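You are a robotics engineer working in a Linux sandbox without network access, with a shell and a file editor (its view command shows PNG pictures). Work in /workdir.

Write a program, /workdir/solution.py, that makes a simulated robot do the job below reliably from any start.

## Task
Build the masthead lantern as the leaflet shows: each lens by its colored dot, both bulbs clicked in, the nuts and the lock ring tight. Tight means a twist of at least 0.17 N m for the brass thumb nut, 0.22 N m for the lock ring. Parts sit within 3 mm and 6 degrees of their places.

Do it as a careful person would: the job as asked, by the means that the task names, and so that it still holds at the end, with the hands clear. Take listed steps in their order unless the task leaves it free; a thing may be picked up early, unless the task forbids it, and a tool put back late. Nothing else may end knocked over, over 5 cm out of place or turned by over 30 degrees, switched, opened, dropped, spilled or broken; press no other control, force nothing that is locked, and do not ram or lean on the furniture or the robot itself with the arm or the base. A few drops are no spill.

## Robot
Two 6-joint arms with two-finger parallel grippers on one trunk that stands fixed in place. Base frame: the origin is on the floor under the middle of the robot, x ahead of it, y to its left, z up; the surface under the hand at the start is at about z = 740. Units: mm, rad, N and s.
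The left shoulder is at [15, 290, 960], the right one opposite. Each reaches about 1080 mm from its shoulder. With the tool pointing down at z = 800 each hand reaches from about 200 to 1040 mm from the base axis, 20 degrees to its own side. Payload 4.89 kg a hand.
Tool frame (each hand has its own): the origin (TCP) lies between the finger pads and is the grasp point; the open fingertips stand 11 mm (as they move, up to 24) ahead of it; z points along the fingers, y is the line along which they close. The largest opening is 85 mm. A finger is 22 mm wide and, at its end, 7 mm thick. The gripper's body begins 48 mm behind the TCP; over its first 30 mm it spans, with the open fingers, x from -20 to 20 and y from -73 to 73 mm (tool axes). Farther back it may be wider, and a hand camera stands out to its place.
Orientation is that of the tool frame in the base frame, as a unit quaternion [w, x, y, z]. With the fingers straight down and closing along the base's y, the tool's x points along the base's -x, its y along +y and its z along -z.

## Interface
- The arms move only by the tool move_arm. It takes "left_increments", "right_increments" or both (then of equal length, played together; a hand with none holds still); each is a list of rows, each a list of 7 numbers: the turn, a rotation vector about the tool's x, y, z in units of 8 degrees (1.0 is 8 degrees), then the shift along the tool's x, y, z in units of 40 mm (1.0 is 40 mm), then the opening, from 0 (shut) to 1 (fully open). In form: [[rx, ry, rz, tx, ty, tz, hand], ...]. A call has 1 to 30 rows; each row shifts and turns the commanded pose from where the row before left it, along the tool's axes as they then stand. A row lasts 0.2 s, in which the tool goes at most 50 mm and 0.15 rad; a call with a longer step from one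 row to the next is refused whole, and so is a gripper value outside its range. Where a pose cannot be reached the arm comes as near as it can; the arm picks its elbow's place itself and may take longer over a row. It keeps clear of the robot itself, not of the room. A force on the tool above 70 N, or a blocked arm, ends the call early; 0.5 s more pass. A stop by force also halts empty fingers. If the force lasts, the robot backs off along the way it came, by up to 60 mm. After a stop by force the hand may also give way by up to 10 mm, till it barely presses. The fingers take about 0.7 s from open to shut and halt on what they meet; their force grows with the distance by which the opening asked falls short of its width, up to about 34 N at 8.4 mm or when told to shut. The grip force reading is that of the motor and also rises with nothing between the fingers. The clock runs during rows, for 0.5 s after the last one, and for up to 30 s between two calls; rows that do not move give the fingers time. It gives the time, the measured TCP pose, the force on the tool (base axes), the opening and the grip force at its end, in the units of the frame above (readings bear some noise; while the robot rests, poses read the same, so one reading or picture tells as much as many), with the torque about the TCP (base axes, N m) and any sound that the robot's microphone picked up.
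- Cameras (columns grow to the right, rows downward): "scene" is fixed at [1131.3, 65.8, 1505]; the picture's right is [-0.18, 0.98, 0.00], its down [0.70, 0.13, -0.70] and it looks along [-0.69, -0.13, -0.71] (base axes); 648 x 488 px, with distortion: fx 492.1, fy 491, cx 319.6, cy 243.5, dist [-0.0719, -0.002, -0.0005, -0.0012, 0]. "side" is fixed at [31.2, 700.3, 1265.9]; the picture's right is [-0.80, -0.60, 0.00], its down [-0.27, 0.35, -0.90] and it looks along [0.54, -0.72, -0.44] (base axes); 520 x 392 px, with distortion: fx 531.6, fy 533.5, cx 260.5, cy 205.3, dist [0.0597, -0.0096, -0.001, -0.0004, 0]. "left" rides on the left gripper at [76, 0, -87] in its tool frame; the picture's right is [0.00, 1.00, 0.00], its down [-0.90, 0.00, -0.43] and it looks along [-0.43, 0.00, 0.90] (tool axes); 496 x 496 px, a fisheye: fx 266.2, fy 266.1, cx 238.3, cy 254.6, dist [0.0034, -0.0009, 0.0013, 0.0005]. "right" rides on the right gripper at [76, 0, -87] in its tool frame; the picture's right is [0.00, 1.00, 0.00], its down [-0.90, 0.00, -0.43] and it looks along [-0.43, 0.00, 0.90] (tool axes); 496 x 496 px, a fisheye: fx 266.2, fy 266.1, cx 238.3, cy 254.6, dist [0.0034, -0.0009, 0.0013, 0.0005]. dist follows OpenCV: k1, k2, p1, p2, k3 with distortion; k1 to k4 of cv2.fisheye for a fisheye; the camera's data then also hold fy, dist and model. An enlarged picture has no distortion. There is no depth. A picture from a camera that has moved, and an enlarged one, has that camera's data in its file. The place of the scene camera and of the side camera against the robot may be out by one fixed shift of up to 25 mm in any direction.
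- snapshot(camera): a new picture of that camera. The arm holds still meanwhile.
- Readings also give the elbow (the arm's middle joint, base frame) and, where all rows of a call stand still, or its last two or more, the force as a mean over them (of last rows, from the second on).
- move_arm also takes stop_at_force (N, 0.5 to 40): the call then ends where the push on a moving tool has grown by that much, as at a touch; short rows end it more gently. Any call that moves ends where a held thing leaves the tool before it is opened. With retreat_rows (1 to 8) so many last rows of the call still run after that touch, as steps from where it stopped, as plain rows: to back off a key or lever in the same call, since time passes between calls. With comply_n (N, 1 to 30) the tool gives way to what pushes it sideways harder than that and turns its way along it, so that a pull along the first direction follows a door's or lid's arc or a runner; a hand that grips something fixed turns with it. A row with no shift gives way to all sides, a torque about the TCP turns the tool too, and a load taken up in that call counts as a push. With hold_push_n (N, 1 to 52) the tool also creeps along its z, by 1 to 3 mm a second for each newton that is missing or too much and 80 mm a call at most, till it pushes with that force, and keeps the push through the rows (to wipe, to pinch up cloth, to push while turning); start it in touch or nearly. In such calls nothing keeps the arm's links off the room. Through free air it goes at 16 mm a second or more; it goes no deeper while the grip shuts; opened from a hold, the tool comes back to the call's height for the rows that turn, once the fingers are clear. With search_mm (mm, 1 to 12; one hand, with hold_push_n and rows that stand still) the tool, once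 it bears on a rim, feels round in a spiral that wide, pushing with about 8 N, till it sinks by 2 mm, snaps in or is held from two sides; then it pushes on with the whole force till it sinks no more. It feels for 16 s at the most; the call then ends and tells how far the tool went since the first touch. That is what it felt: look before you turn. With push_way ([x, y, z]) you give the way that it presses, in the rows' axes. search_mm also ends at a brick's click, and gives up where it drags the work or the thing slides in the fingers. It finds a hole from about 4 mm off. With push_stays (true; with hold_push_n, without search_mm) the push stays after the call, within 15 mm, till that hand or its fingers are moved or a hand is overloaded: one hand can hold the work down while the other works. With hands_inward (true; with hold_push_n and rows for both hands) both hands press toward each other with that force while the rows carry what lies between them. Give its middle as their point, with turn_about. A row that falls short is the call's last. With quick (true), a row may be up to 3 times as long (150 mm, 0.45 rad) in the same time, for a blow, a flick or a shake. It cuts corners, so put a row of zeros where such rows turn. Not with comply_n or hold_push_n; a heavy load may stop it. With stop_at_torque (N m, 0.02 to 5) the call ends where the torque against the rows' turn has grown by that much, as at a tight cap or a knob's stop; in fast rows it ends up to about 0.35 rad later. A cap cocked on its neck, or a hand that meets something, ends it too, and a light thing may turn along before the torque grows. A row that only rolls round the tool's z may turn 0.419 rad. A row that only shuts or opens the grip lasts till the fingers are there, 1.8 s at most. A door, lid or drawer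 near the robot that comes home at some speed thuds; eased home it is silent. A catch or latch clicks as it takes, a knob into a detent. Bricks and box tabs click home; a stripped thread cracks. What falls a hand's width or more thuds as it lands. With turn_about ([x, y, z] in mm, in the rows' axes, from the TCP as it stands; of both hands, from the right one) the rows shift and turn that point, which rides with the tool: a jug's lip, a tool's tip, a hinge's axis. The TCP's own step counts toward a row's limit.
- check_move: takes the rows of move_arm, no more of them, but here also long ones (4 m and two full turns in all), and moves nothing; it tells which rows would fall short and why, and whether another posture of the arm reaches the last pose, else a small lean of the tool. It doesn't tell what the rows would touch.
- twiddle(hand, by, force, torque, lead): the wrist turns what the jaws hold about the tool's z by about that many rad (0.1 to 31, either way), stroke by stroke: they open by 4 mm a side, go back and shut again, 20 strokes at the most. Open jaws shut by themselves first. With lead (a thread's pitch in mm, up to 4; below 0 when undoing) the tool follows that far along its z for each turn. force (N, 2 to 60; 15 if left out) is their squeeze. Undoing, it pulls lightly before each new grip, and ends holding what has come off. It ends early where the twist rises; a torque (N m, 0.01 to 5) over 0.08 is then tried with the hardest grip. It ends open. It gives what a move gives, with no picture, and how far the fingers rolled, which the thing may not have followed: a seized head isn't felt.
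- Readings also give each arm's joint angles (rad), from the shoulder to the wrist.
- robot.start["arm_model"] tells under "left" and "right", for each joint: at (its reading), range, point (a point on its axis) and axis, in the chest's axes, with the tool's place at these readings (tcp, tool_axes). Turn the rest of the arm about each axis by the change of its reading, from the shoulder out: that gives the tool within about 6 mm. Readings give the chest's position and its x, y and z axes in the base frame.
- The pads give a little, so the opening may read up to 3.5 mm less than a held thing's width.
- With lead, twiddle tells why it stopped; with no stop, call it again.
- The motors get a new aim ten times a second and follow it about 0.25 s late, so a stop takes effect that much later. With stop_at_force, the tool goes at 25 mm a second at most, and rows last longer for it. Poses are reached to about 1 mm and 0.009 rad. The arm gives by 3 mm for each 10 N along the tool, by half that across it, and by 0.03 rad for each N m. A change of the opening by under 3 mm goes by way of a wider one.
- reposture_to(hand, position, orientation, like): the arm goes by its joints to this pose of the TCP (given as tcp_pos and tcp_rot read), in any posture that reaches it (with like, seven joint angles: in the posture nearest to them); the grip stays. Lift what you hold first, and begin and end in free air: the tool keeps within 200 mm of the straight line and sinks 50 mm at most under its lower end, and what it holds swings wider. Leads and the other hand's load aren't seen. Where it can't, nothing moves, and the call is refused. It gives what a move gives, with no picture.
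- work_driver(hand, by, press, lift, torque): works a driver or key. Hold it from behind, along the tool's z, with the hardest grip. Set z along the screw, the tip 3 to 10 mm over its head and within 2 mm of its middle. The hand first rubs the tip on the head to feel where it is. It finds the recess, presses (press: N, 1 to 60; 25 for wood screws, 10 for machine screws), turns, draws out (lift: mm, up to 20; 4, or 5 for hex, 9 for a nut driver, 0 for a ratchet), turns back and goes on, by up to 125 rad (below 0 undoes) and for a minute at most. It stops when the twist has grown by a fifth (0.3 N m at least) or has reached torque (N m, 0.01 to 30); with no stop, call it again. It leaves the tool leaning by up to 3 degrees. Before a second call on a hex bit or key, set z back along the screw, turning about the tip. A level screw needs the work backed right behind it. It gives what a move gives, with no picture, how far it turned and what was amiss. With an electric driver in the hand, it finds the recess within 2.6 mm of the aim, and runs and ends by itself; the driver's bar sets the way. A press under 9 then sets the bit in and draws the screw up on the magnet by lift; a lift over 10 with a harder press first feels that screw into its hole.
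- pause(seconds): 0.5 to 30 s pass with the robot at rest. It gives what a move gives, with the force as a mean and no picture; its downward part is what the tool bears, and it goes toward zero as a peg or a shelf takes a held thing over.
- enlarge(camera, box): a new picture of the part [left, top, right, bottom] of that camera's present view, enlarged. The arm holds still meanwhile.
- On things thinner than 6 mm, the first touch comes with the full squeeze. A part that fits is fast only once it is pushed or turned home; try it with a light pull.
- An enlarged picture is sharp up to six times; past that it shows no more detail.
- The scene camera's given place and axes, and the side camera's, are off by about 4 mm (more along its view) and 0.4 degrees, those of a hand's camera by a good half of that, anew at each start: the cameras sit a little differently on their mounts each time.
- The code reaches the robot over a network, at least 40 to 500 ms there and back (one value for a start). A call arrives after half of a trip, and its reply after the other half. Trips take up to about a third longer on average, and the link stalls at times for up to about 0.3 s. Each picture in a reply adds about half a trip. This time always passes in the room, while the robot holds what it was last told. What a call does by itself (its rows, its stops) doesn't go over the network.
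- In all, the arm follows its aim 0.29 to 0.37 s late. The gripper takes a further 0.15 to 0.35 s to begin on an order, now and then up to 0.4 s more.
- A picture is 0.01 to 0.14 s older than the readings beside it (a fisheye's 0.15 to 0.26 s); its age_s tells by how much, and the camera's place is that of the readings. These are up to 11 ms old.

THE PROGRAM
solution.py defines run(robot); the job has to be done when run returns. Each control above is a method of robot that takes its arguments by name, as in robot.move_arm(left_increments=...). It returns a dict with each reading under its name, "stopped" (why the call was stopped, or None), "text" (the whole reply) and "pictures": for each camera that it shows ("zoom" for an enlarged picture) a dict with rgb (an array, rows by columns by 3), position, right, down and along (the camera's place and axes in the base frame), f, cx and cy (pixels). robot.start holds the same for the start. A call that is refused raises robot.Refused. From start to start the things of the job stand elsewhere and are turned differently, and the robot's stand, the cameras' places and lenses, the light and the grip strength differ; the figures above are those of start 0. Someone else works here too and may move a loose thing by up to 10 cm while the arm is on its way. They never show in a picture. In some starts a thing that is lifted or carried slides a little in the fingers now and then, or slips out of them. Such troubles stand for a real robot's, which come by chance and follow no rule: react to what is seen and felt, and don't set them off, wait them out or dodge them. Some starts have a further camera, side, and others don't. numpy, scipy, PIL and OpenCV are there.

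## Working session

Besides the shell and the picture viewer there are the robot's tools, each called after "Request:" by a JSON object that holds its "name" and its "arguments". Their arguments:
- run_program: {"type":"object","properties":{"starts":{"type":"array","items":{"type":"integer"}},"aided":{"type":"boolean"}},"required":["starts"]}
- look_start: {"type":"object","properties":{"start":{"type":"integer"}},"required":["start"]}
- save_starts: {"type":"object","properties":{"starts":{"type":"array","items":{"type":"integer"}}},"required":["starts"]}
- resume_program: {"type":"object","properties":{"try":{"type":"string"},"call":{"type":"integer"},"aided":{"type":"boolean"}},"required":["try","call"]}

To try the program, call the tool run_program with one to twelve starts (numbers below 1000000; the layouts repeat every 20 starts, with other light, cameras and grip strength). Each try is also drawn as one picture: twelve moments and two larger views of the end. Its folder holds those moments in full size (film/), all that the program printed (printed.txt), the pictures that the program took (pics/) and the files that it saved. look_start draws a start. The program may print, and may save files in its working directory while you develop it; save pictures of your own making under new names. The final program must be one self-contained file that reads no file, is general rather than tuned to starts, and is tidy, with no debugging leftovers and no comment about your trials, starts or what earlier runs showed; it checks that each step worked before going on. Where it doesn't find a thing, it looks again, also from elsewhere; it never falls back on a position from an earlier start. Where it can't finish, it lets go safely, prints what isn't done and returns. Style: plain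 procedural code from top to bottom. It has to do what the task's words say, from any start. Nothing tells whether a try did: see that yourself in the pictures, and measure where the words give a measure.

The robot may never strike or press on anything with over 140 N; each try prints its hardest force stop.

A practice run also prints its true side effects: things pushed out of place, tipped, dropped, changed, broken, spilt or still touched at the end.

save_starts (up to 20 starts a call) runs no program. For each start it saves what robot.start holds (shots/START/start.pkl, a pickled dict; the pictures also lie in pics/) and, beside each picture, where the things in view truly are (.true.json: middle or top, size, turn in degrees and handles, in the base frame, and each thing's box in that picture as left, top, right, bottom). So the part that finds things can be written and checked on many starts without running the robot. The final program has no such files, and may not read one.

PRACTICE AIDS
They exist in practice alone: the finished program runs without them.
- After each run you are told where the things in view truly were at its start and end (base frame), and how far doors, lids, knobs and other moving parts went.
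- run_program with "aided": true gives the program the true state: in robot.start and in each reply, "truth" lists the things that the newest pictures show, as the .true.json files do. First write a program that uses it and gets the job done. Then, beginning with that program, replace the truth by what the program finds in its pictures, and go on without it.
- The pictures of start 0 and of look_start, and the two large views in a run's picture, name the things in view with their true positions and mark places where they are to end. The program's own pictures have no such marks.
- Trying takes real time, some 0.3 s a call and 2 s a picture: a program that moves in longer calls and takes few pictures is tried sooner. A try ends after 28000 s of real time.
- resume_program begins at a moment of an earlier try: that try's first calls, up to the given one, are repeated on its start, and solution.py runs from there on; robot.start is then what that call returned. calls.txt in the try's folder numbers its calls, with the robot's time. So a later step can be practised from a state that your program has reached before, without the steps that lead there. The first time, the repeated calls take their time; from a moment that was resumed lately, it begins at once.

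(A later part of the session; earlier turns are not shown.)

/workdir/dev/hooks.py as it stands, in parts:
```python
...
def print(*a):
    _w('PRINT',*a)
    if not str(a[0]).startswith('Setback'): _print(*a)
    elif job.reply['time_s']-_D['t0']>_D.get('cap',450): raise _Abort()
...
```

Request:
{"name": "run_program", "arguments": {"starts": [112,113,114,115,116,117,118,119,120,121,122,123]}}

```text
start 112: the program ran to its end; ended at 2526 s after 724 calls; force stops 0; side effects: none; picture: runs/029_start112/film.png
truly, at the start (base frame, mm): lantern base middle [628.0, 158.0, 779.0], turned 10.0 degrees; light screen middle [368.0, 105.0, 764.0], turned -138.0 degrees; light screen middle [416.0, 43.0, 764.0], turned -7.0 degrees; light screen middle [713.0, -120.0, 764.0], turned -35.0 degrees; red lens middle [474.0, 240.0, 764.0], turned 77.0 degrees; green lens middle [424.0, 490.0, 764.0], turned 179.0 degrees; white lens middle [488.0, 109.0, 764.0], turned 167.0 degrees; lantern deck middle [560.0, 433.0, 763.0], turned 156.0 degrees; seal ring middle [617.0, 18.0, 744.0], turned -99.0 degrees; lens dome middle [646.0, -60.0, 760.0], turned 168.0 degrees; wide bulb middle [656.0, -145.0, 758.0], turned 163.0 degrees; slim bulb middle [443.0, -146.0, 759.0], turned 0.0 degrees; brass thumb nut middle [414.0, 165.0, 748.0], turned 121.0 degrees; brass thumb nut middle [461.0, -28.0, 748.0], turned 153.0 degrees; brass thumb nut middle [393.0, -11.0, 748.0], turned -14.0 degrees; lock ring middle [637.0, -239.0, 752.0], turned -79.0 degrees
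truly, at the end (base frame, mm): lantern base middle [627.0, 158.0, 779.0], turned 6.0 degrees; light screen middle [664.0, 179.0, 778.0], turned 29.0 degrees; light screen middle [631.0, 117.0, 778.0], turned -84.0 degrees; light screen middle [587.0, 170.0, 778.0], turned 164.0 degrees; red lens middle [667.0, 138.0, 778.0], turned -28.0 degrees; green lens middle [592.0, 129.0, 778.0], turned -139.0 degrees; white lens middle [623.0, 199.0, 778.0], turned 96.0 degrees; lantern deck middle [628.0, 158.0, 825.0], turned 6.0 degrees; seal ring middle [627.0, 158.0, 836.0], turned -176.0 degrees; lens dome middle [627.0, 158.0, 860.0], turned 161.0 degrees; wide bulb middle [627.0, 158.0, 779.0], turned 174.0 degrees; slim bulb middle [628.0, 158.0, 851.0], turned -3.0 degrees; brass thumb nut middle [569.0, 175.0, 816.0], turned 62.0 degrees; brass thumb nut middle [680.0, 187.0, 816.0], turned 116.0 degrees; brass thumb nut middle [633.0, 99.0, 816.0], turned -6.0 degrees; lock ring middle [628.0, 158.0, 836.0], turned -83.0 degrees
Setback: the screen slipped out of the fingers.
Setback: the fingers did not close on the nut.
Setback: the dome slipped out of the fingers.
The lantern is built.

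start 113: the program ran to its end; ended at 1895 s after 784 calls; force stops 0; side effects: none; picture: runs/029_start113/film.png
truly, at the start (base frame, mm): lantern base middle [559.0, 65.0, 779.0], turned -116.0 degrees; light screen middle [608.0, -321.0, 764.0], turned 64.0 degrees; light screen middle [420.0, -155.0, 764.0], turned 98.0 degrees; light screen middle [668.0, -238.0, 764.0], turned 6.0 degrees; red lens middle [510.0, 237.0, 764.0], turned 87.0 degrees; green lens middle [430.0, 361.0, 764.0], turned 142.0 degrees; white lens middle [313.0, 229.0, 764.0], turned 29.0 degrees; lantern deck middle [580.0, 342.0, 763.0], turned -92.0 degrees; seal ring middle [612.0, -107.0, 744.0], turned -140.0 degrees; lens dome middle [399.0, 144.0, 760.0], turned 174.0 degrees; wide bulb middle [314.0, -253.0, 758.0], turned 56.0 degrees; slim bulb middle [482.0, -339.0, 759.0], turned 132.0 degrees; brass thumb nut middle [341.0, -49.0, 748.0], turned 3.0 degrees; brass thumb nut middle [351.0, -108.0, 748.0], turned -153.0 degrees; brass thumb nut middle [360.0, -285.0, 748.0], turned -86.0 degrees; lock ring middle [579.0, -214.0, 752.0], turned -74.0 degrees
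truly, at the end (base frame, mm): lantern base middle [558.0, 65.0, 779.0], turned -117.0 degrees; light screen middle [555.0, 22.0, 778.0], turned -94.0 degrees; light screen middle [591.0, 92.0, 778.0], turned 40.0 degrees; light screen middle [521.0, 84.0, 778.0], turned 153.0 degrees; red lens middle [519.0, 43.0, 778.0], turned -151.0 degrees; green lens middle [553.0, 110.0, 778.0], turned 96.0 degrees; white lens middle [594.0, 46.0, 778.0], turned -27.0 degrees; lantern deck middle [559.0, 65.0, 825.0], turned -117.0 degrees; seal ring middle [558.0, 65.0, 836.0], turned -155.0 degrees; lens dome middle [559.0, 65.0, 860.0], turned 162.0 degrees; wide bulb middle [558.0, 65.0, 779.0], turned 56.0 degrees; slim bulb middle [559.0, 65.0, 851.0], turned -169.0 degrees; brass thumb nut middle [604.0, 104.0, 816.0], turned -72.0 degrees; brass thumb nut middle [554.0, 5.0, 816.0], turned 122.0 degrees; brass thumb nut middle [505.0, 92.0, 816.0], turned -113.0 degrees; lock ring middle [559.0, 65.0, 836.0], turned -85.0 degrees
Setback: no screen was found.
The lantern is built.

start 114: the program ran to its end; ended at 1563 s after 594 calls; force stops 0; side effects: none; picture: runs/029_start114/film.png
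truly, at the start (base frame, mm): lantern base middle [605.0, 232.0, 779.0], turned -100.0 degrees; light screen middle [732.0, -2.0, 764.0], turned -143.0 degrees; light screen middle [754.0, 228.0, 764.0], turned -175.0 degrees; light screen middle [663.0, 8.0, 764.0], turned 138.0 degrees; red lens middle [514.0, 386.0, 764.0], turned 88.0 degrees; green lens middle [529.0, 539.0, 764.0], turned 126.0 degrees; white lens middle [440.0, 280.0, 764.0], turned -123.0 degrees; lantern deck middle [780.0, 506.0, 763.0], turned -47.0 degrees; seal ring middle [681.0, 39.0, 744.0], turned -8.0 degrees; lens dome middle [779.0, 63.0, 760.0], turned 87.0 degrees; wide bulb middle [467.0, -114.0, 758.0], turned -89.0 degrees; slim bulb middle [498.0, -159.0, 759.0], turned 23.0 degrees; brass thumb nut middle [477.0, 59.0, 748.0], turned 104.0 degrees; brass thumb nut middle [495.0, -57.0, 748.0], turned -100.0 degrees; brass thumb nut middle [444.0, 8.0, 748.0], turned 77.0 degrees; lock ring middle [760.0, -118.0, 752.0], turned 67.0 degrees
truly, at the end (base frame, mm): lantern base middle [605.0, 233.0, 779.0], turned -105.0 degrees; light screen middle [631.0, 266.0, 778.0], turned 52.0 degrees; light screen middle [564.0, 244.0, 778.0], turned 165.0 degrees; light screen middle [610.0, 191.0, 778.0], turned -83.0 degrees; red lens middle [571.0, 203.0, 778.0], turned -139.0 degrees; green lens middle [591.0, 275.0, 778.0], turned 108.0 degrees; white lens middle [644.0, 223.0, 778.0], turned -14.0 degrees; lantern deck middle [605.0, 233.0, 825.0], turned -105.0 degrees; seal ring middle [605.0, 234.0, 836.0], turned 17.0 degrees; lens dome middle [605.0, 233.0, 860.0], turned 82.0 degrees; wide bulb middle [605.0, 233.0, 779.0], turned -94.0 degrees; slim bulb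 middle [605.0, 233.0, 851.0], turned 18.0 degrees; brass thumb nut middle [547.0, 249.0, 816.0], turned 71.0 degrees; brass thumb nut middle [612.0, 173.0, 816.0], turned -134.0 degrees; brass thumb nut middle [642.0, 280.0, 816.0], turned 73.0 degrees; lock ring middle [605.0, 233.0, 836.0], turned 58.0 degrees
The lantern is built.

start 115: the program ran to its end; ended at 1609 s after 648 calls; force stops 0; side effects: none; picture: runs/029_start115/film.png
truly, at the start (base frame, mm): lantern base middle [547.0, 220.0, 779.0], turned -23.0 degrees; light screen middle [354.0, -83.0, 764.0], turned 25.0 degrees; light screen middle [489.0, -11.0, 778.0], turned -144.0 degrees; light screen middle [429.0, -158.0, 764.0], turned -77.0 degrees; red lens middle [544.0, 347.0, 764.0], turned -87.0 degrees; green lens middle [387.0, 442.0, 764.0], turned 25.0 degrees; white lens middle [387.0, 319.0, 764.0], turned -163.0 degrees; lantern deck middle [538.0, 491.0, 763.0], turned -4.0 degrees; seal ring middle [604.0, 50.0, 744.0], turned -80.0 degrees; lens dome middle [591.0, -87.0, 760.0], turned 98.0 degrees; wide bulb middle [626.0, -6.0, 758.0], turned -66.0 degrees; slim bulb middle [430.0, -234.0, 759.0], turned 22.0 degrees; brass thumb nut middle [398.0, 173.0, 748.0], turned 28.0 degrees; brass thumb nut middle [319.0, 115.0, 748.0], turned -97.0 degrees; brass thumb nut middle [359.0, -59.0, 748.0], turned 102.0 degrees; lock ring middle [614.0, -198.0, 752.0], turned 105.0 degrees
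truly, at the end (base frame, mm): lantern base middle [546.0, 219.0, 779.0], turned -24.0 degrees; light screen middle [530.0, 180.0, 778.0], turned -114.0 degrees; light screen middle [517.0, 249.0, 778.0], turned 134.0 degrees; light screen middle [589.0, 217.0, 778.0], turned -2.0 degrees; red lens middle [571.0, 180.0, 778.0], turned -58.0 degrees; green lens middle [501.0, 210.0, 778.0], turned -169.0 degrees; white lens middle [563.0, 257.0, 778.0], turned 66.0 degrees; lantern deck middle [547.0, 218.0, 825.0], turned -24.0 degrees; seal ring middle [546.0, 219.0, 836.0], turned -76.0 degrees; lens dome middle [546.0, 218.0, 860.0], turned 104.0 degrees; wide bulb middle [546.0, 219.0, 779.0], turned -37.0 degrees; slim bulb middle [547.0, 218.0, 851.0], turned 23.0 degrees; brass thumb nut middle [522.0, 164.0, 816.0], turned 3.0 degrees; brass thumb nut middle [606.0, 218.0, 816.0], turned -131.0 degrees; brass thumb nut middle [505.0, 262.0, 816.0], turned 117.0 degrees; lock ring middle [547.0, 218.0, 836.0], turned 88.0 degrees
Setback: the fingers did not close on the nut.
The lantern is built.

start 116: the program ran to its end; ended at 1587 s after 605 calls; force stops 0; side effects: none; picture: runs/029_start116/film.png
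truly, at the start (base frame, mm): lantern base middle [588.0, 185.0, 779.0], turned 92.0 degrees; light screen middle [721.0, 166.0, 764.0], turned 40.0 degrees; light screen middle [452.0, -86.0, 764.0], turned -156.0 degrees; light screen middle [426.0, -138.0, 764.0], turned -21.0 degrees; red lens middle [681.0, 351.0, 764.0], turned -19.0 degrees; green lens middle [417.0, 467.0, 764.0], turned 48.0 degrees; white lens middle [456.0, 386.0, 764.0], turned -90.0 degrees; lantern deck middle [475.0, 642.0, 763.0], turned -130.0 degrees; seal ring middle [630.0, 23.0, 744.0], turned -178.0 degrees; lens dome middle [726.0, 38.0, 760.0], turned 92.0 degrees; wide bulb middle [453.0, -44.0, 758.0], turned 93.0 degrees; slim bulb middle [511.0, -216.0, 759.0], turned -103.0 degrees; brass thumb nut middle [408.0, 82.0, 748.0], turned 148.0 degrees; brass thumb nut middle [399.0, 0.0, 748.0], turned 164.0 degrees; brass thumb nut middle [453.0, 5.0, 748.0], turned -164.0 degrees; lock ring middle [663.0, -180.0, 752.0], turned 28.0 degrees
truly, at the end (base frame, mm): lantern base middle [588.0, 185.0, 779.0], turned 95.0 degrees; light screen middle [569.0, 222.0, 778.0], turned 118.0 degrees; light screen middle [576.0, 144.0, 778.0], turned -108.0 degrees; light screen middle [630.0, 189.0, 778.0], turned 5.0 degrees; red lens middle [611.0, 224.0, 778.0], turned 61.0 degrees; green lens middle [617.0, 149.0, 778.0], turned -52.0 degrees; white lens middle [548.0, 180.0, 778.0], turned -175.0 degrees; lantern deck middle [588.0, 185.0, 825.0], turned 96.0 degrees; seal ring middle [588.0, 184.0, 836.0], turned -174.0 degrees; lens dome middle [588.0, 185.0, 860.0], turned 95.0 degrees; wide bulb middle [588.0, 185.0, 779.0], turned 141.0 degrees; slim bulb middle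 [588.0, 185.0, 851.0], turned -48.0 degrees; brass thumb nut middle [571.0, 127.0, 816.0], turned 114.0 degrees; brass thumb nut middle [648.0, 190.0, 816.0], turned 118.0 degrees; brass thumb nut middle [560.0, 238.0, 816.0], turned 171.0 degrees; lock ring middle [588.0, 185.0, 836.0], turned 22.0 degrees
The lantern is built.

start 117: the program ran to its end; ended at 1965 s after 626 calls; force stops 0; side effects: none; picture: runs/029_start117/film.png
truly, at the start (base frame, mm): lantern base middle [612.0, 103.0, 779.0], turned 89.0 degrees; light screen middle [435.0, -174.0, 764.0], turned 170.0 degrees; light screen middle [755.0, -236.0, 764.0], turned -34.0 degrees; light screen middle [510.0, -266.0, 764.0], turned -61.0 degrees; red lens middle [677.0, 264.0, 764.0], turned 81.0 degrees; green lens middle [478.0, 508.0, 764.0], turned 58.0 degrees; white lens middle [453.0, 302.0, 764.0], turned 58.0 degrees; lantern deck middle [671.0, 441.0, 763.0], turned -19.0 degrees; seal ring middle [665.0, -21.0, 744.0], turned -19.0 degrees; lens dome middle [742.0, -128.0, 760.0], turned -121.0 degrees; wide bulb middle [504.0, -35.0, 758.0], turned -83.0 degrees; slim bulb middle [610.0, -306.0, 759.0], turned 171.0 degrees; brass thumb nut middle [480.0, 69.0, 748.0], turned -128.0 degrees; brass thumb nut middle [464.0, -108.0, 748.0], turned 10.0 degrees; brass thumb nut middle [406.0, -89.0, 748.0], turned -65.0 degrees; lock ring middle [679.0, -224.0, 752.0], turned -92.0 degrees
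truly, at the end (base frame, mm): lantern base middle [611.0, 104.0, 779.0], turned 88.0 degrees; light screen middle [594.0, 66.0, 778.0], turned -114.0 degrees; light screen middle [597.0, 144.0, 778.0], turned 111.0 degrees; light screen middle [654.0, 103.0, 778.0], turned -2.0 degrees; red lens middle [639.0, 140.0, 778.0], turned 54.0 degrees; green lens middle [635.0, 66.0, 778.0], turned -59.0 degrees; white lens middle [571.0, 106.0, 778.0], turned 177.0 degrees; lantern deck middle [611.0, 105.0, 825.0], turned 88.0 degrees; seal ring middle [612.0, 105.0, 836.0], turned -95.0 degrees; lens dome middle [612.0, 104.0, 860.0], turned -123.0 degrees; wide bulb middle [611.0, 104.0, 779.0], turned -81.0 degrees; slim bulb middle [611.0, 105.0, 851.0], turned 170.0 degrees; brass thumb nut middle [671.0, 102.0, 816.0], turned 175.0 degrees; brass thumb nut middle [590.0, 161.0, 816.0], turned -17.0 degrees; brass thumb nut middle [587.0, 50.0, 816.0], turned -111.0 degrees; lock ring middle [611.0, 105.0, 836.0], turned -103.0 degrees
Setback: the green lens slipped out of the fingers.
The lantern is built.

start 118: the program ran to its end; ended at 1696 s after 656 calls; force stops 0; side effects: none; picture: runs/029_start118/film.png
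truly, at the start (base frame, mm): lantern base middle [598.0, 148.0, 779.0], turned -65.0 degrees; light screen middle [337.0, -187.0, 764.0], turned -63.0 degrees; light screen middle [319.0, 140.0, 764.0], turned -128.0 degrees; light screen middle [620.0, -236.0, 764.0], turned -69.0 degrees; red lens middle [551.0, 328.0, 764.0], turned 115.0 degrees; green lens middle [321.0, 223.0, 764.0], turned 17.0 degrees; white lens middle [417.0, 238.0, 764.0], turned 114.0 degrees; lantern deck middle [473.0, 484.0, 763.0], turned 138.0 degrees; seal ring middle [690.0, -2.0, 744.0], turned 118.0 degrees; lens dome middle [589.0, -84.0, 760.0], turned 37.0 degrees; wide bulb middle [392.0, -191.0, 758.0], turned -3.0 degrees; slim bulb middle [381.0, -279.0, 759.0], turned -41.0 degrees; brass thumb nut middle [468.0, 87.0, 748.0], turned -97.0 degrees; brass thumb nut middle [410.0, -66.0, 748.0], turned -102.0 degrees; brass thumb nut middle [334.0, -147.0, 748.0], turned -54.0 degrees; lock ring middle [688.0, -132.0, 752.0], turned -105.0 degrees
truly, at the end (base frame, mm): lantern base middle [597.0, 150.0, 779.0], turned -67.0 degrees; light screen middle [627.0, 121.0, 778.0], turned -44.0 degrees; light screen middle [559.0, 133.0, 778.0], turned -156.0 degrees; light screen middle [597.0, 192.0, 778.0], turned 91.0 degrees; red lens middle [590.0, 105.0, 778.0], turned -99.0 degrees; green lens middle [560.0, 174.0, 778.0], turned 146.0 degrees; white lens middle [636.0, 165.0, 778.0], turned 22.0 degrees; lantern deck middle [598.0, 150.0, 825.0], turned -67.0 degrees; seal ring middle [597.0, 150.0, 836.0], turned 117.0 degrees; lens dome middle [597.0, 150.0, 860.0], turned 36.0 degrees; wide bulb middle [597.0, 150.0, 779.0], turned -4.0 degrees; slim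 bulb middle [598.0, 150.0, 851.0], turned -42.0 degrees; brass thumb nut middle [542.0, 126.0, 816.0], turned -145.0 degrees; brass thumb nut middle [640.0, 108.0, 816.0], turned -105.0 degrees; brass thumb nut middle [597.0, 210.0, 816.0], turned -82.0 degrees; lock ring middle [598.0, 150.0, 836.0], turned -115.0 degrees
Setback: the fingers did not close on the white lens.
The lantern is built.

start 119: the program ran to its end; ended at 1798 s after 668 calls; force stops 0; side effects: none; picture: runs/029_start119/film.png
truly, at the start (base frame, mm): lantern base middle [466.0, 223.0, 779.0], turned 122.0 degrees; light screen middle [494.0, -174.0, 764.0], turned 75.0 degrees; light screen middle [478.0, 123.0, 744.0], turned -174.0 degrees; light screen middle [264.0, -6.0, 764.0], turned -79.0 degrees; red lens middle [384.0, 402.0, 764.0], turned 102.0 degrees; green lens middle [371.0, 526.0, 764.0], turned -162.0 degrees; white lens middle [318.0, 285.0, 764.0], turned 15.0 degrees; lantern deck middle [498.0, 602.0, 763.0], turned 106.0 degrees; seal ring middle [579.0, 79.0, 744.0], turned 2.0 degrees; lens dome middle [547.0, -28.0, 760.0], turned -156.0 degrees; wide bulb middle [557.0, -119.0, 758.0], turned -20.0 degrees; slim bulb middle [289.0, -106.0, 759.0], turned 33.0 degrees; brass thumb nut middle [308.0, 108.0, 748.0], turned 65.0 degrees; brass thumb nut middle [345.0, 59.0, 748.0], turned 58.0 degrees; brass thumb nut middle [327.0, -22.0, 748.0], turned -1.0 degrees; lock ring middle [661.0, -85.0, 752.0], turned 23.0 degrees
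truly, at the end (base frame, mm): lantern base middle [466.0, 224.0, 779.0], turned 120.0 degrees; light screen middle [503.0, 245.0, 778.0], turned 30.0 degrees; light screen middle [471.0, 183.0, 778.0], turned -82.0 degrees; light screen middle [433.0, 249.0, 778.0], turned 143.0 degrees; red lens middle [470.0, 268.0, 778.0], turned 85.0 degrees; green lens middle [507.0, 203.0, 778.0], turned -26.0 degrees; white lens middle [431.0, 203.0, 778.0], turned -150.0 degrees; lantern deck middle [466.0, 224.0, 825.0], turned 120.0 degrees; seal ring middle [466.0, 224.0, 836.0], turned 1.0 degrees; lens dome middle [466.0, 224.0, 860.0], turned -156.0 degrees; wide bulb middle [466.0, 224.0, 779.0], turned -22.0 degrees; slim bulb middle [466.0, 224.0, 851.0], turned 31.0 degrees; brass thumb nut middle [518.0, 253.0, 816.0], turned 44.0 degrees; brass thumb nut middle [419.0, 260.0, 816.0], turned 22.0 degrees; brass thumb nut middle [474.0, 164.0, 816.0], turned -5.0 degrees; lock ring middle [466.0, 224.0, 836.0], turned 15.0 degrees
The lantern is built.

start 120: the program ran to its end; ended at 1829 s after 624 calls; force stops 0; side effects: none; picture: runs/029_start120/film.png
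truly, at the start (base frame, mm): lantern base middle [544.0, 50.0, 779.0], turned -157.0 degrees; light screen middle [541.0, -196.0, 778.0], turned 93.0 degrees; light screen middle [453.0, -112.0, 764.0], turned 86.0 degrees; light screen middle [633.0, -397.0, 764.0], turned -27.0 degrees; red lens middle [518.0, 233.0, 764.0], turned -40.0 degrees; green lens middle [475.0, 331.0, 764.0], turned -30.0 degrees; white lens middle [399.0, 220.0, 764.0], turned -145.0 degrees; lantern deck middle [667.0, 307.0, 763.0], turned -122.0 degrees; seal ring middle [679.0, -121.0, 744.0], turned -118.0 degrees; lens dome middle [626.0, -223.0, 760.0], turned -101.0 degrees; wide bulb middle [481.0, -278.0, 758.0], turned -8.0 degrees; slim bulb middle [385.0, -392.0, 759.0], turned 91.0 degrees; brass thumb nut middle [367.0, -98.0, 748.0], turned 107.0 degrees; brass thumb nut middle [404.0, -150.0, 748.0], turned -15.0 degrees; brass thumb nut middle [422.0, -305.0, 748.0], turned 76.0 degrees; lock ring middle [635.0, -315.0, 752.0], turned -149.0 degrees
truly, at the end (base frame, mm): lantern base middle [543.0, 50.0, 779.0], turned -159.0 degrees; light screen middle [585.0, 49.0, 778.0], turned -3.0 degrees; light screen middle [513.0, 22.0, 778.0], turned -137.0 degrees; light screen middle [529.0, 89.0, 778.0], turned 111.0 degrees; red lens middle [499.0, 60.0, 778.0], turned 168.0 degrees; green lens middle [570.0, 88.0, 778.0], turned 55.0 degrees; white lens middle [558.0, 12.0, 778.0], turned -69.0 degrees; lantern deck middle [543.0, 50.0, 825.0], turned -159.0 degrees; seal ring middle [543.0, 50.0, 836.0], turned -119.0 degrees; lens dome middle [542.0, 50.0, 860.0], turned -88.0 degrees; wide bulb middle [543.0, 50.0, 779.0], turned 79.0 degrees; slim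 bulb middle [543.0, 50.0, 851.0], turned 89.0 degrees; brass thumb nut middle [499.0, 9.0, 816.0], turned 58.0 degrees; brass thumb nut middle [603.0, 48.0, 816.0], turned -51.0 degrees; brass thumb nut middle [522.0, 106.0, 816.0], turned 22.0 degrees; lock ring middle [543.0, 50.0, 836.0], turned -165.0 degrees
The lantern is built.

start 121: the program ran to its end; ended at 1595 s after 600 calls; force stops 0; side effects: none; picture: runs/029_start121/film.png
truly, at the start (base frame, mm): lantern base middle [582.0, 196.0, 779.0], turned 14.0 degrees; light screen middle [568.0, 47.0, 764.0], turned 169.0 degrees; light screen middle [406.0, 212.0, 764.0], turned 30.0 degrees; light screen middle [435.0, 72.0, 764.0], turned 58.0 degrees; red lens middle [532.0, 325.0, 764.0], turned -112.0 degrees; green lens middle [358.0, 423.0, 764.0], turned -15.0 degrees; white lens middle [394.0, 306.0, 764.0], turned 164.0 degrees; lantern deck middle [475.0, 463.0, 763.0], turned -87.0 degrees; seal ring middle [647.0, -9.0, 744.0], turned 82.0 degrees; lens dome middle [537.0, -283.0, 760.0], turned -92.0 degrees; wide bulb middle [357.0, -47.0, 758.0], turned -147.0 degrees; slim bulb middle [490.0, -196.0, 759.0], turned 7.0 degrees; brass thumb nut middle [462.0, -22.0, 748.0], turned 83.0 degrees; brass thumb nut middle [427.0, -132.0, 748.0], turned -128.0 degrees; brass thumb nut middle [375.0, 34.0, 748.0], turned 141.0 degrees; lock ring middle [647.0, -134.0, 752.0], turned -124.0 degrees
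truly, at the end (base frame, mm): lantern base middle [581.0, 197.0, 779.0], turned 19.0 degrees; light screen middle [613.0, 225.0, 778.0], turned 41.0 degrees; light screen middle [540.0, 200.0, 778.0], turned 176.0 degrees; light screen middle [595.0, 157.0, 778.0], turned -71.0 degrees; red lens middle [626.0, 185.0, 778.0], turned -14.0 degrees; green lens middle [554.0, 161.0, 778.0], turned -128.0 degrees; white lens middle [568.0, 235.0, 778.0], turned 108.0 degrees; lantern deck middle [581.0, 196.0, 825.0], turned 18.0 degrees; seal ring middle [581.0, 197.0, 836.0], turned 87.0 degrees; lens dome middle [582.0, 196.0, 860.0], turned -86.0 degrees; wide bulb middle [581.0, 197.0, 779.0], turned -142.0 degrees; slim bulb middle [581.0, 196.0, 851.0], turned 12.0 degrees; brass thumb nut middle [601.0, 140.0, 816.0], turned 57.0 degrees; brass thumb nut middle [522.0, 201.0, 816.0], turned -124.0 degrees; brass thumb nut middle [627.0, 236.0, 816.0], turned 115.0 degrees; lock ring middle [581.0, 196.0, 836.0], turned -134.0 degrees
The lantern is built.

start 122: the program ran to its end; ended at 1777 s after 697 calls; force stops 0; side effects: none; picture: runs/029_start122/film.png
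truly, at the start (base frame, mm): lantern base middle [514.0, 80.0, 779.0], turned 61.0 degrees; light screen middle [721.0, 23.0, 772.0], turned 89.0 degrees; light screen middle [351.0, 77.0, 764.0], turned -9.0 degrees; light screen middle [407.0, -197.0, 764.0], turned 52.0 degrees; red lens middle [533.0, 209.0, 764.0], turned 95.0 degrees; green lens middle [429.0, 415.0, 764.0], turned 171.0 degrees; white lens middle [368.0, 240.0, 764.0], turned 163.0 degrees; lantern deck middle [590.0, 346.0, 763.0], turned 69.0 degrees; seal ring middle [709.0, 31.0, 744.0], turned -150.0 degrees; lens dome middle [387.0, -266.0, 760.0], turned -103.0 degrees; wide bulb middle [467.0, -227.0, 758.0], turned 94.0 degrees; slim bulb middle [584.0, -358.0, 759.0], turned 6.0 degrees; brass thumb nut middle [385.0, 26.0, 748.0], turned -88.0 degrees; brass thumb nut middle [385.0, -110.0, 748.0], turned -104.0 degrees; brass thumb nut middle [429.0, -132.0, 748.0], turned -93.0 degrees; lock ring middle [675.0, -260.0, 752.0], turned 48.0 degrees
truly, at the end (base frame, mm): lantern base middle [514.0, 81.0, 779.0], turned 58.0 degrees; light screen middle [480.0, 57.0, 778.0], turned -145.0 degrees; light screen middle [550.0, 59.0, 778.0], turned -32.0 degrees; light screen middle [521.0, 123.0, 778.0], turned 81.0 degrees; red lens middle [555.0, 100.0, 778.0], turned 24.0 degrees; green lens middle [517.0, 36.0, 778.0], turned -87.0 degrees; white lens middle [479.0, 103.0, 778.0], turned 148.0 degrees; lantern deck middle [514.0, 81.0, 825.0], turned 58.0 degrees; seal ring middle [513.0, 81.0, 836.0], turned -152.0 degrees; lens dome middle [513.0, 81.0, 860.0], turned -104.0 degrees; wide bulb middle [514.0, 81.0, 779.0], turned 91.0 degrees; slim bulb middle [514.0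, 81.0, 851.0], turned 3.0 degrees; brass thumb nut middle [465.0, 46.0, 816.0], turned -120.0 degrees; brass thumb nut middle [565.0, 49.0, 816.0], turned -110.0 degrees; brass thumb nut middle [523.0, 140.0, 816.0], turned -80.0 degrees; lock ring middle [514.0, 81.0, 836.0], turned 35.0 degrees
Setback: the screen slipped out of the fingers.
Setback: the green lens slipped out of the fingers.
Setback: the fingers did not close on the deck.
The lantern is built.

start 123: the program ran to its end; ended at 1919 s after 653 calls; force stops 0; side effects: none; picture: runs/029_start123/film.png
truly, at the start (base frame, mm): lantern base middle [516.0, 61.0, 779.0], turned -101.0 degrees; light screen middle [361.0, -210.0, 764.0], turned -83.0 degrees; light screen middle [727.0, -198.0, 764.0], turned 62.0 degrees; light screen middle [420.0, -331.0, 764.0], turned -112.0 degrees; red lens middle [690.0, 131.0, 764.0], turned -86.0 degrees; green lens middle [484.0, 383.0, 764.0], turned 144.0 degrees; white lens middle [394.0, 225.0, 764.0], turned -145.0 degrees; lantern deck middle [650.0, 396.0, 763.0], turned -163.0 degrees; seal ring middle [643.0, -153.0, 744.0], turned 3.0 degrees; lens dome middle [721.0, -12.0, 760.0], turned 68.0 degrees; wide bulb middle [467.0, -321.0, 758.0], turned 33.0 degrees; slim bulb middle [596.0, -259.0, 759.0], turned 10.0 degrees; brass thumb nut middle [393.0, 1.0, 748.0], turned -131.0 degrees; brass thumb nut middle [361.0, -134.0, 748.0], turned -146.0 degrees; brass thumb nut middle [372.0, -251.0, 748.0], turned -49.0 degrees; lock ring middle [622.0, -325.0, 752.0], turned -73.0 degrees
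truly, at the end (base frame, mm): lantern base middle [516.0, 62.0, 779.0], turned -103.0 degrees; light screen middle [523.0, 21.0, 778.0], turned -80.0 degrees; light screen middle [475.0, 71.0, 778.0], turned 167.0 degrees; light screen middle [540.0, 96.0, 778.0], turned 54.0 degrees; red lens middle [484.0, 30.0, 778.0], turned -136.0 degrees; green lens middle [500.0, 104.0, 778.0], turned 111.0 degrees; white lens middle [556.0, 52.0, 778.0], turned -13.0 degrees; lantern deck middle [516.0, 61.0, 825.0], turned -103.0 degrees; seal ring middle [516.0, 62.0, 836.0], turned 3.0 degrees; lens dome middle [516.0, 62.0, 860.0], turned 69.0 degrees; wide bulb middle [516.0, 62.0, 779.0], turned 31.0 degrees; slim bulb middle [516.0, 61.0, 851.0], turned 10.0 degrees; brass thumb nut middle [458.0, 75.0, 816.0], turned -162.0 degrees; brass thumb nut middle [526.0, 3.0, 816.0], turned -165.0 degrees; brass thumb nut middle [551.0, 111.0, 816.0], turned -71.0 degrees; lock ring middle [516.0, 61.0, 836.0], turned -73.0 degrees
The lantern is built.
```

```bash
cd /workdir && md5sum solution.py && wc -l solution.py && python3 -c "import ast;t=ast.parse(open('solution.py').read());print([n.name for n in t.body if isinstance(n,ast.FunctionDef)][-5:])"; grep -nE "open\(|truth|pickle|imwrite|\.save\(|np\.load|TODO|debug" solution.py; grep -nE "^(import|from) " solution.py; ls; ls -dt */ | head
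```

```text
c517d49e45a3269ec6dbb0faaa4e292d  solution.py
1336 solution.py
['push_home', 'build_in', 'withdraw', 'persist', 'run']
6:import re
7:from collections import namedtuple
8:from functools import cache
9:from types import SimpleNamespace
11:import cv2
12:import numpy as np
13:from numpy import pi, radians
14:from numpy.linalg import inv, norm
15:from scipy.fft import fft2, ifft2, next_fast_len
16:from scipy.ndimage import gaussian_filter1d, white_tophat
17:from scipy.optimize import least_squares
18:from scipy.spatial.transform import Rotation
data
dev
lg
mg
pics
py
runs
shots
sm
solution.py
start0
sv
tmp
runs/
dev/
tmp/
data/
shots/
pics/
start0/
```

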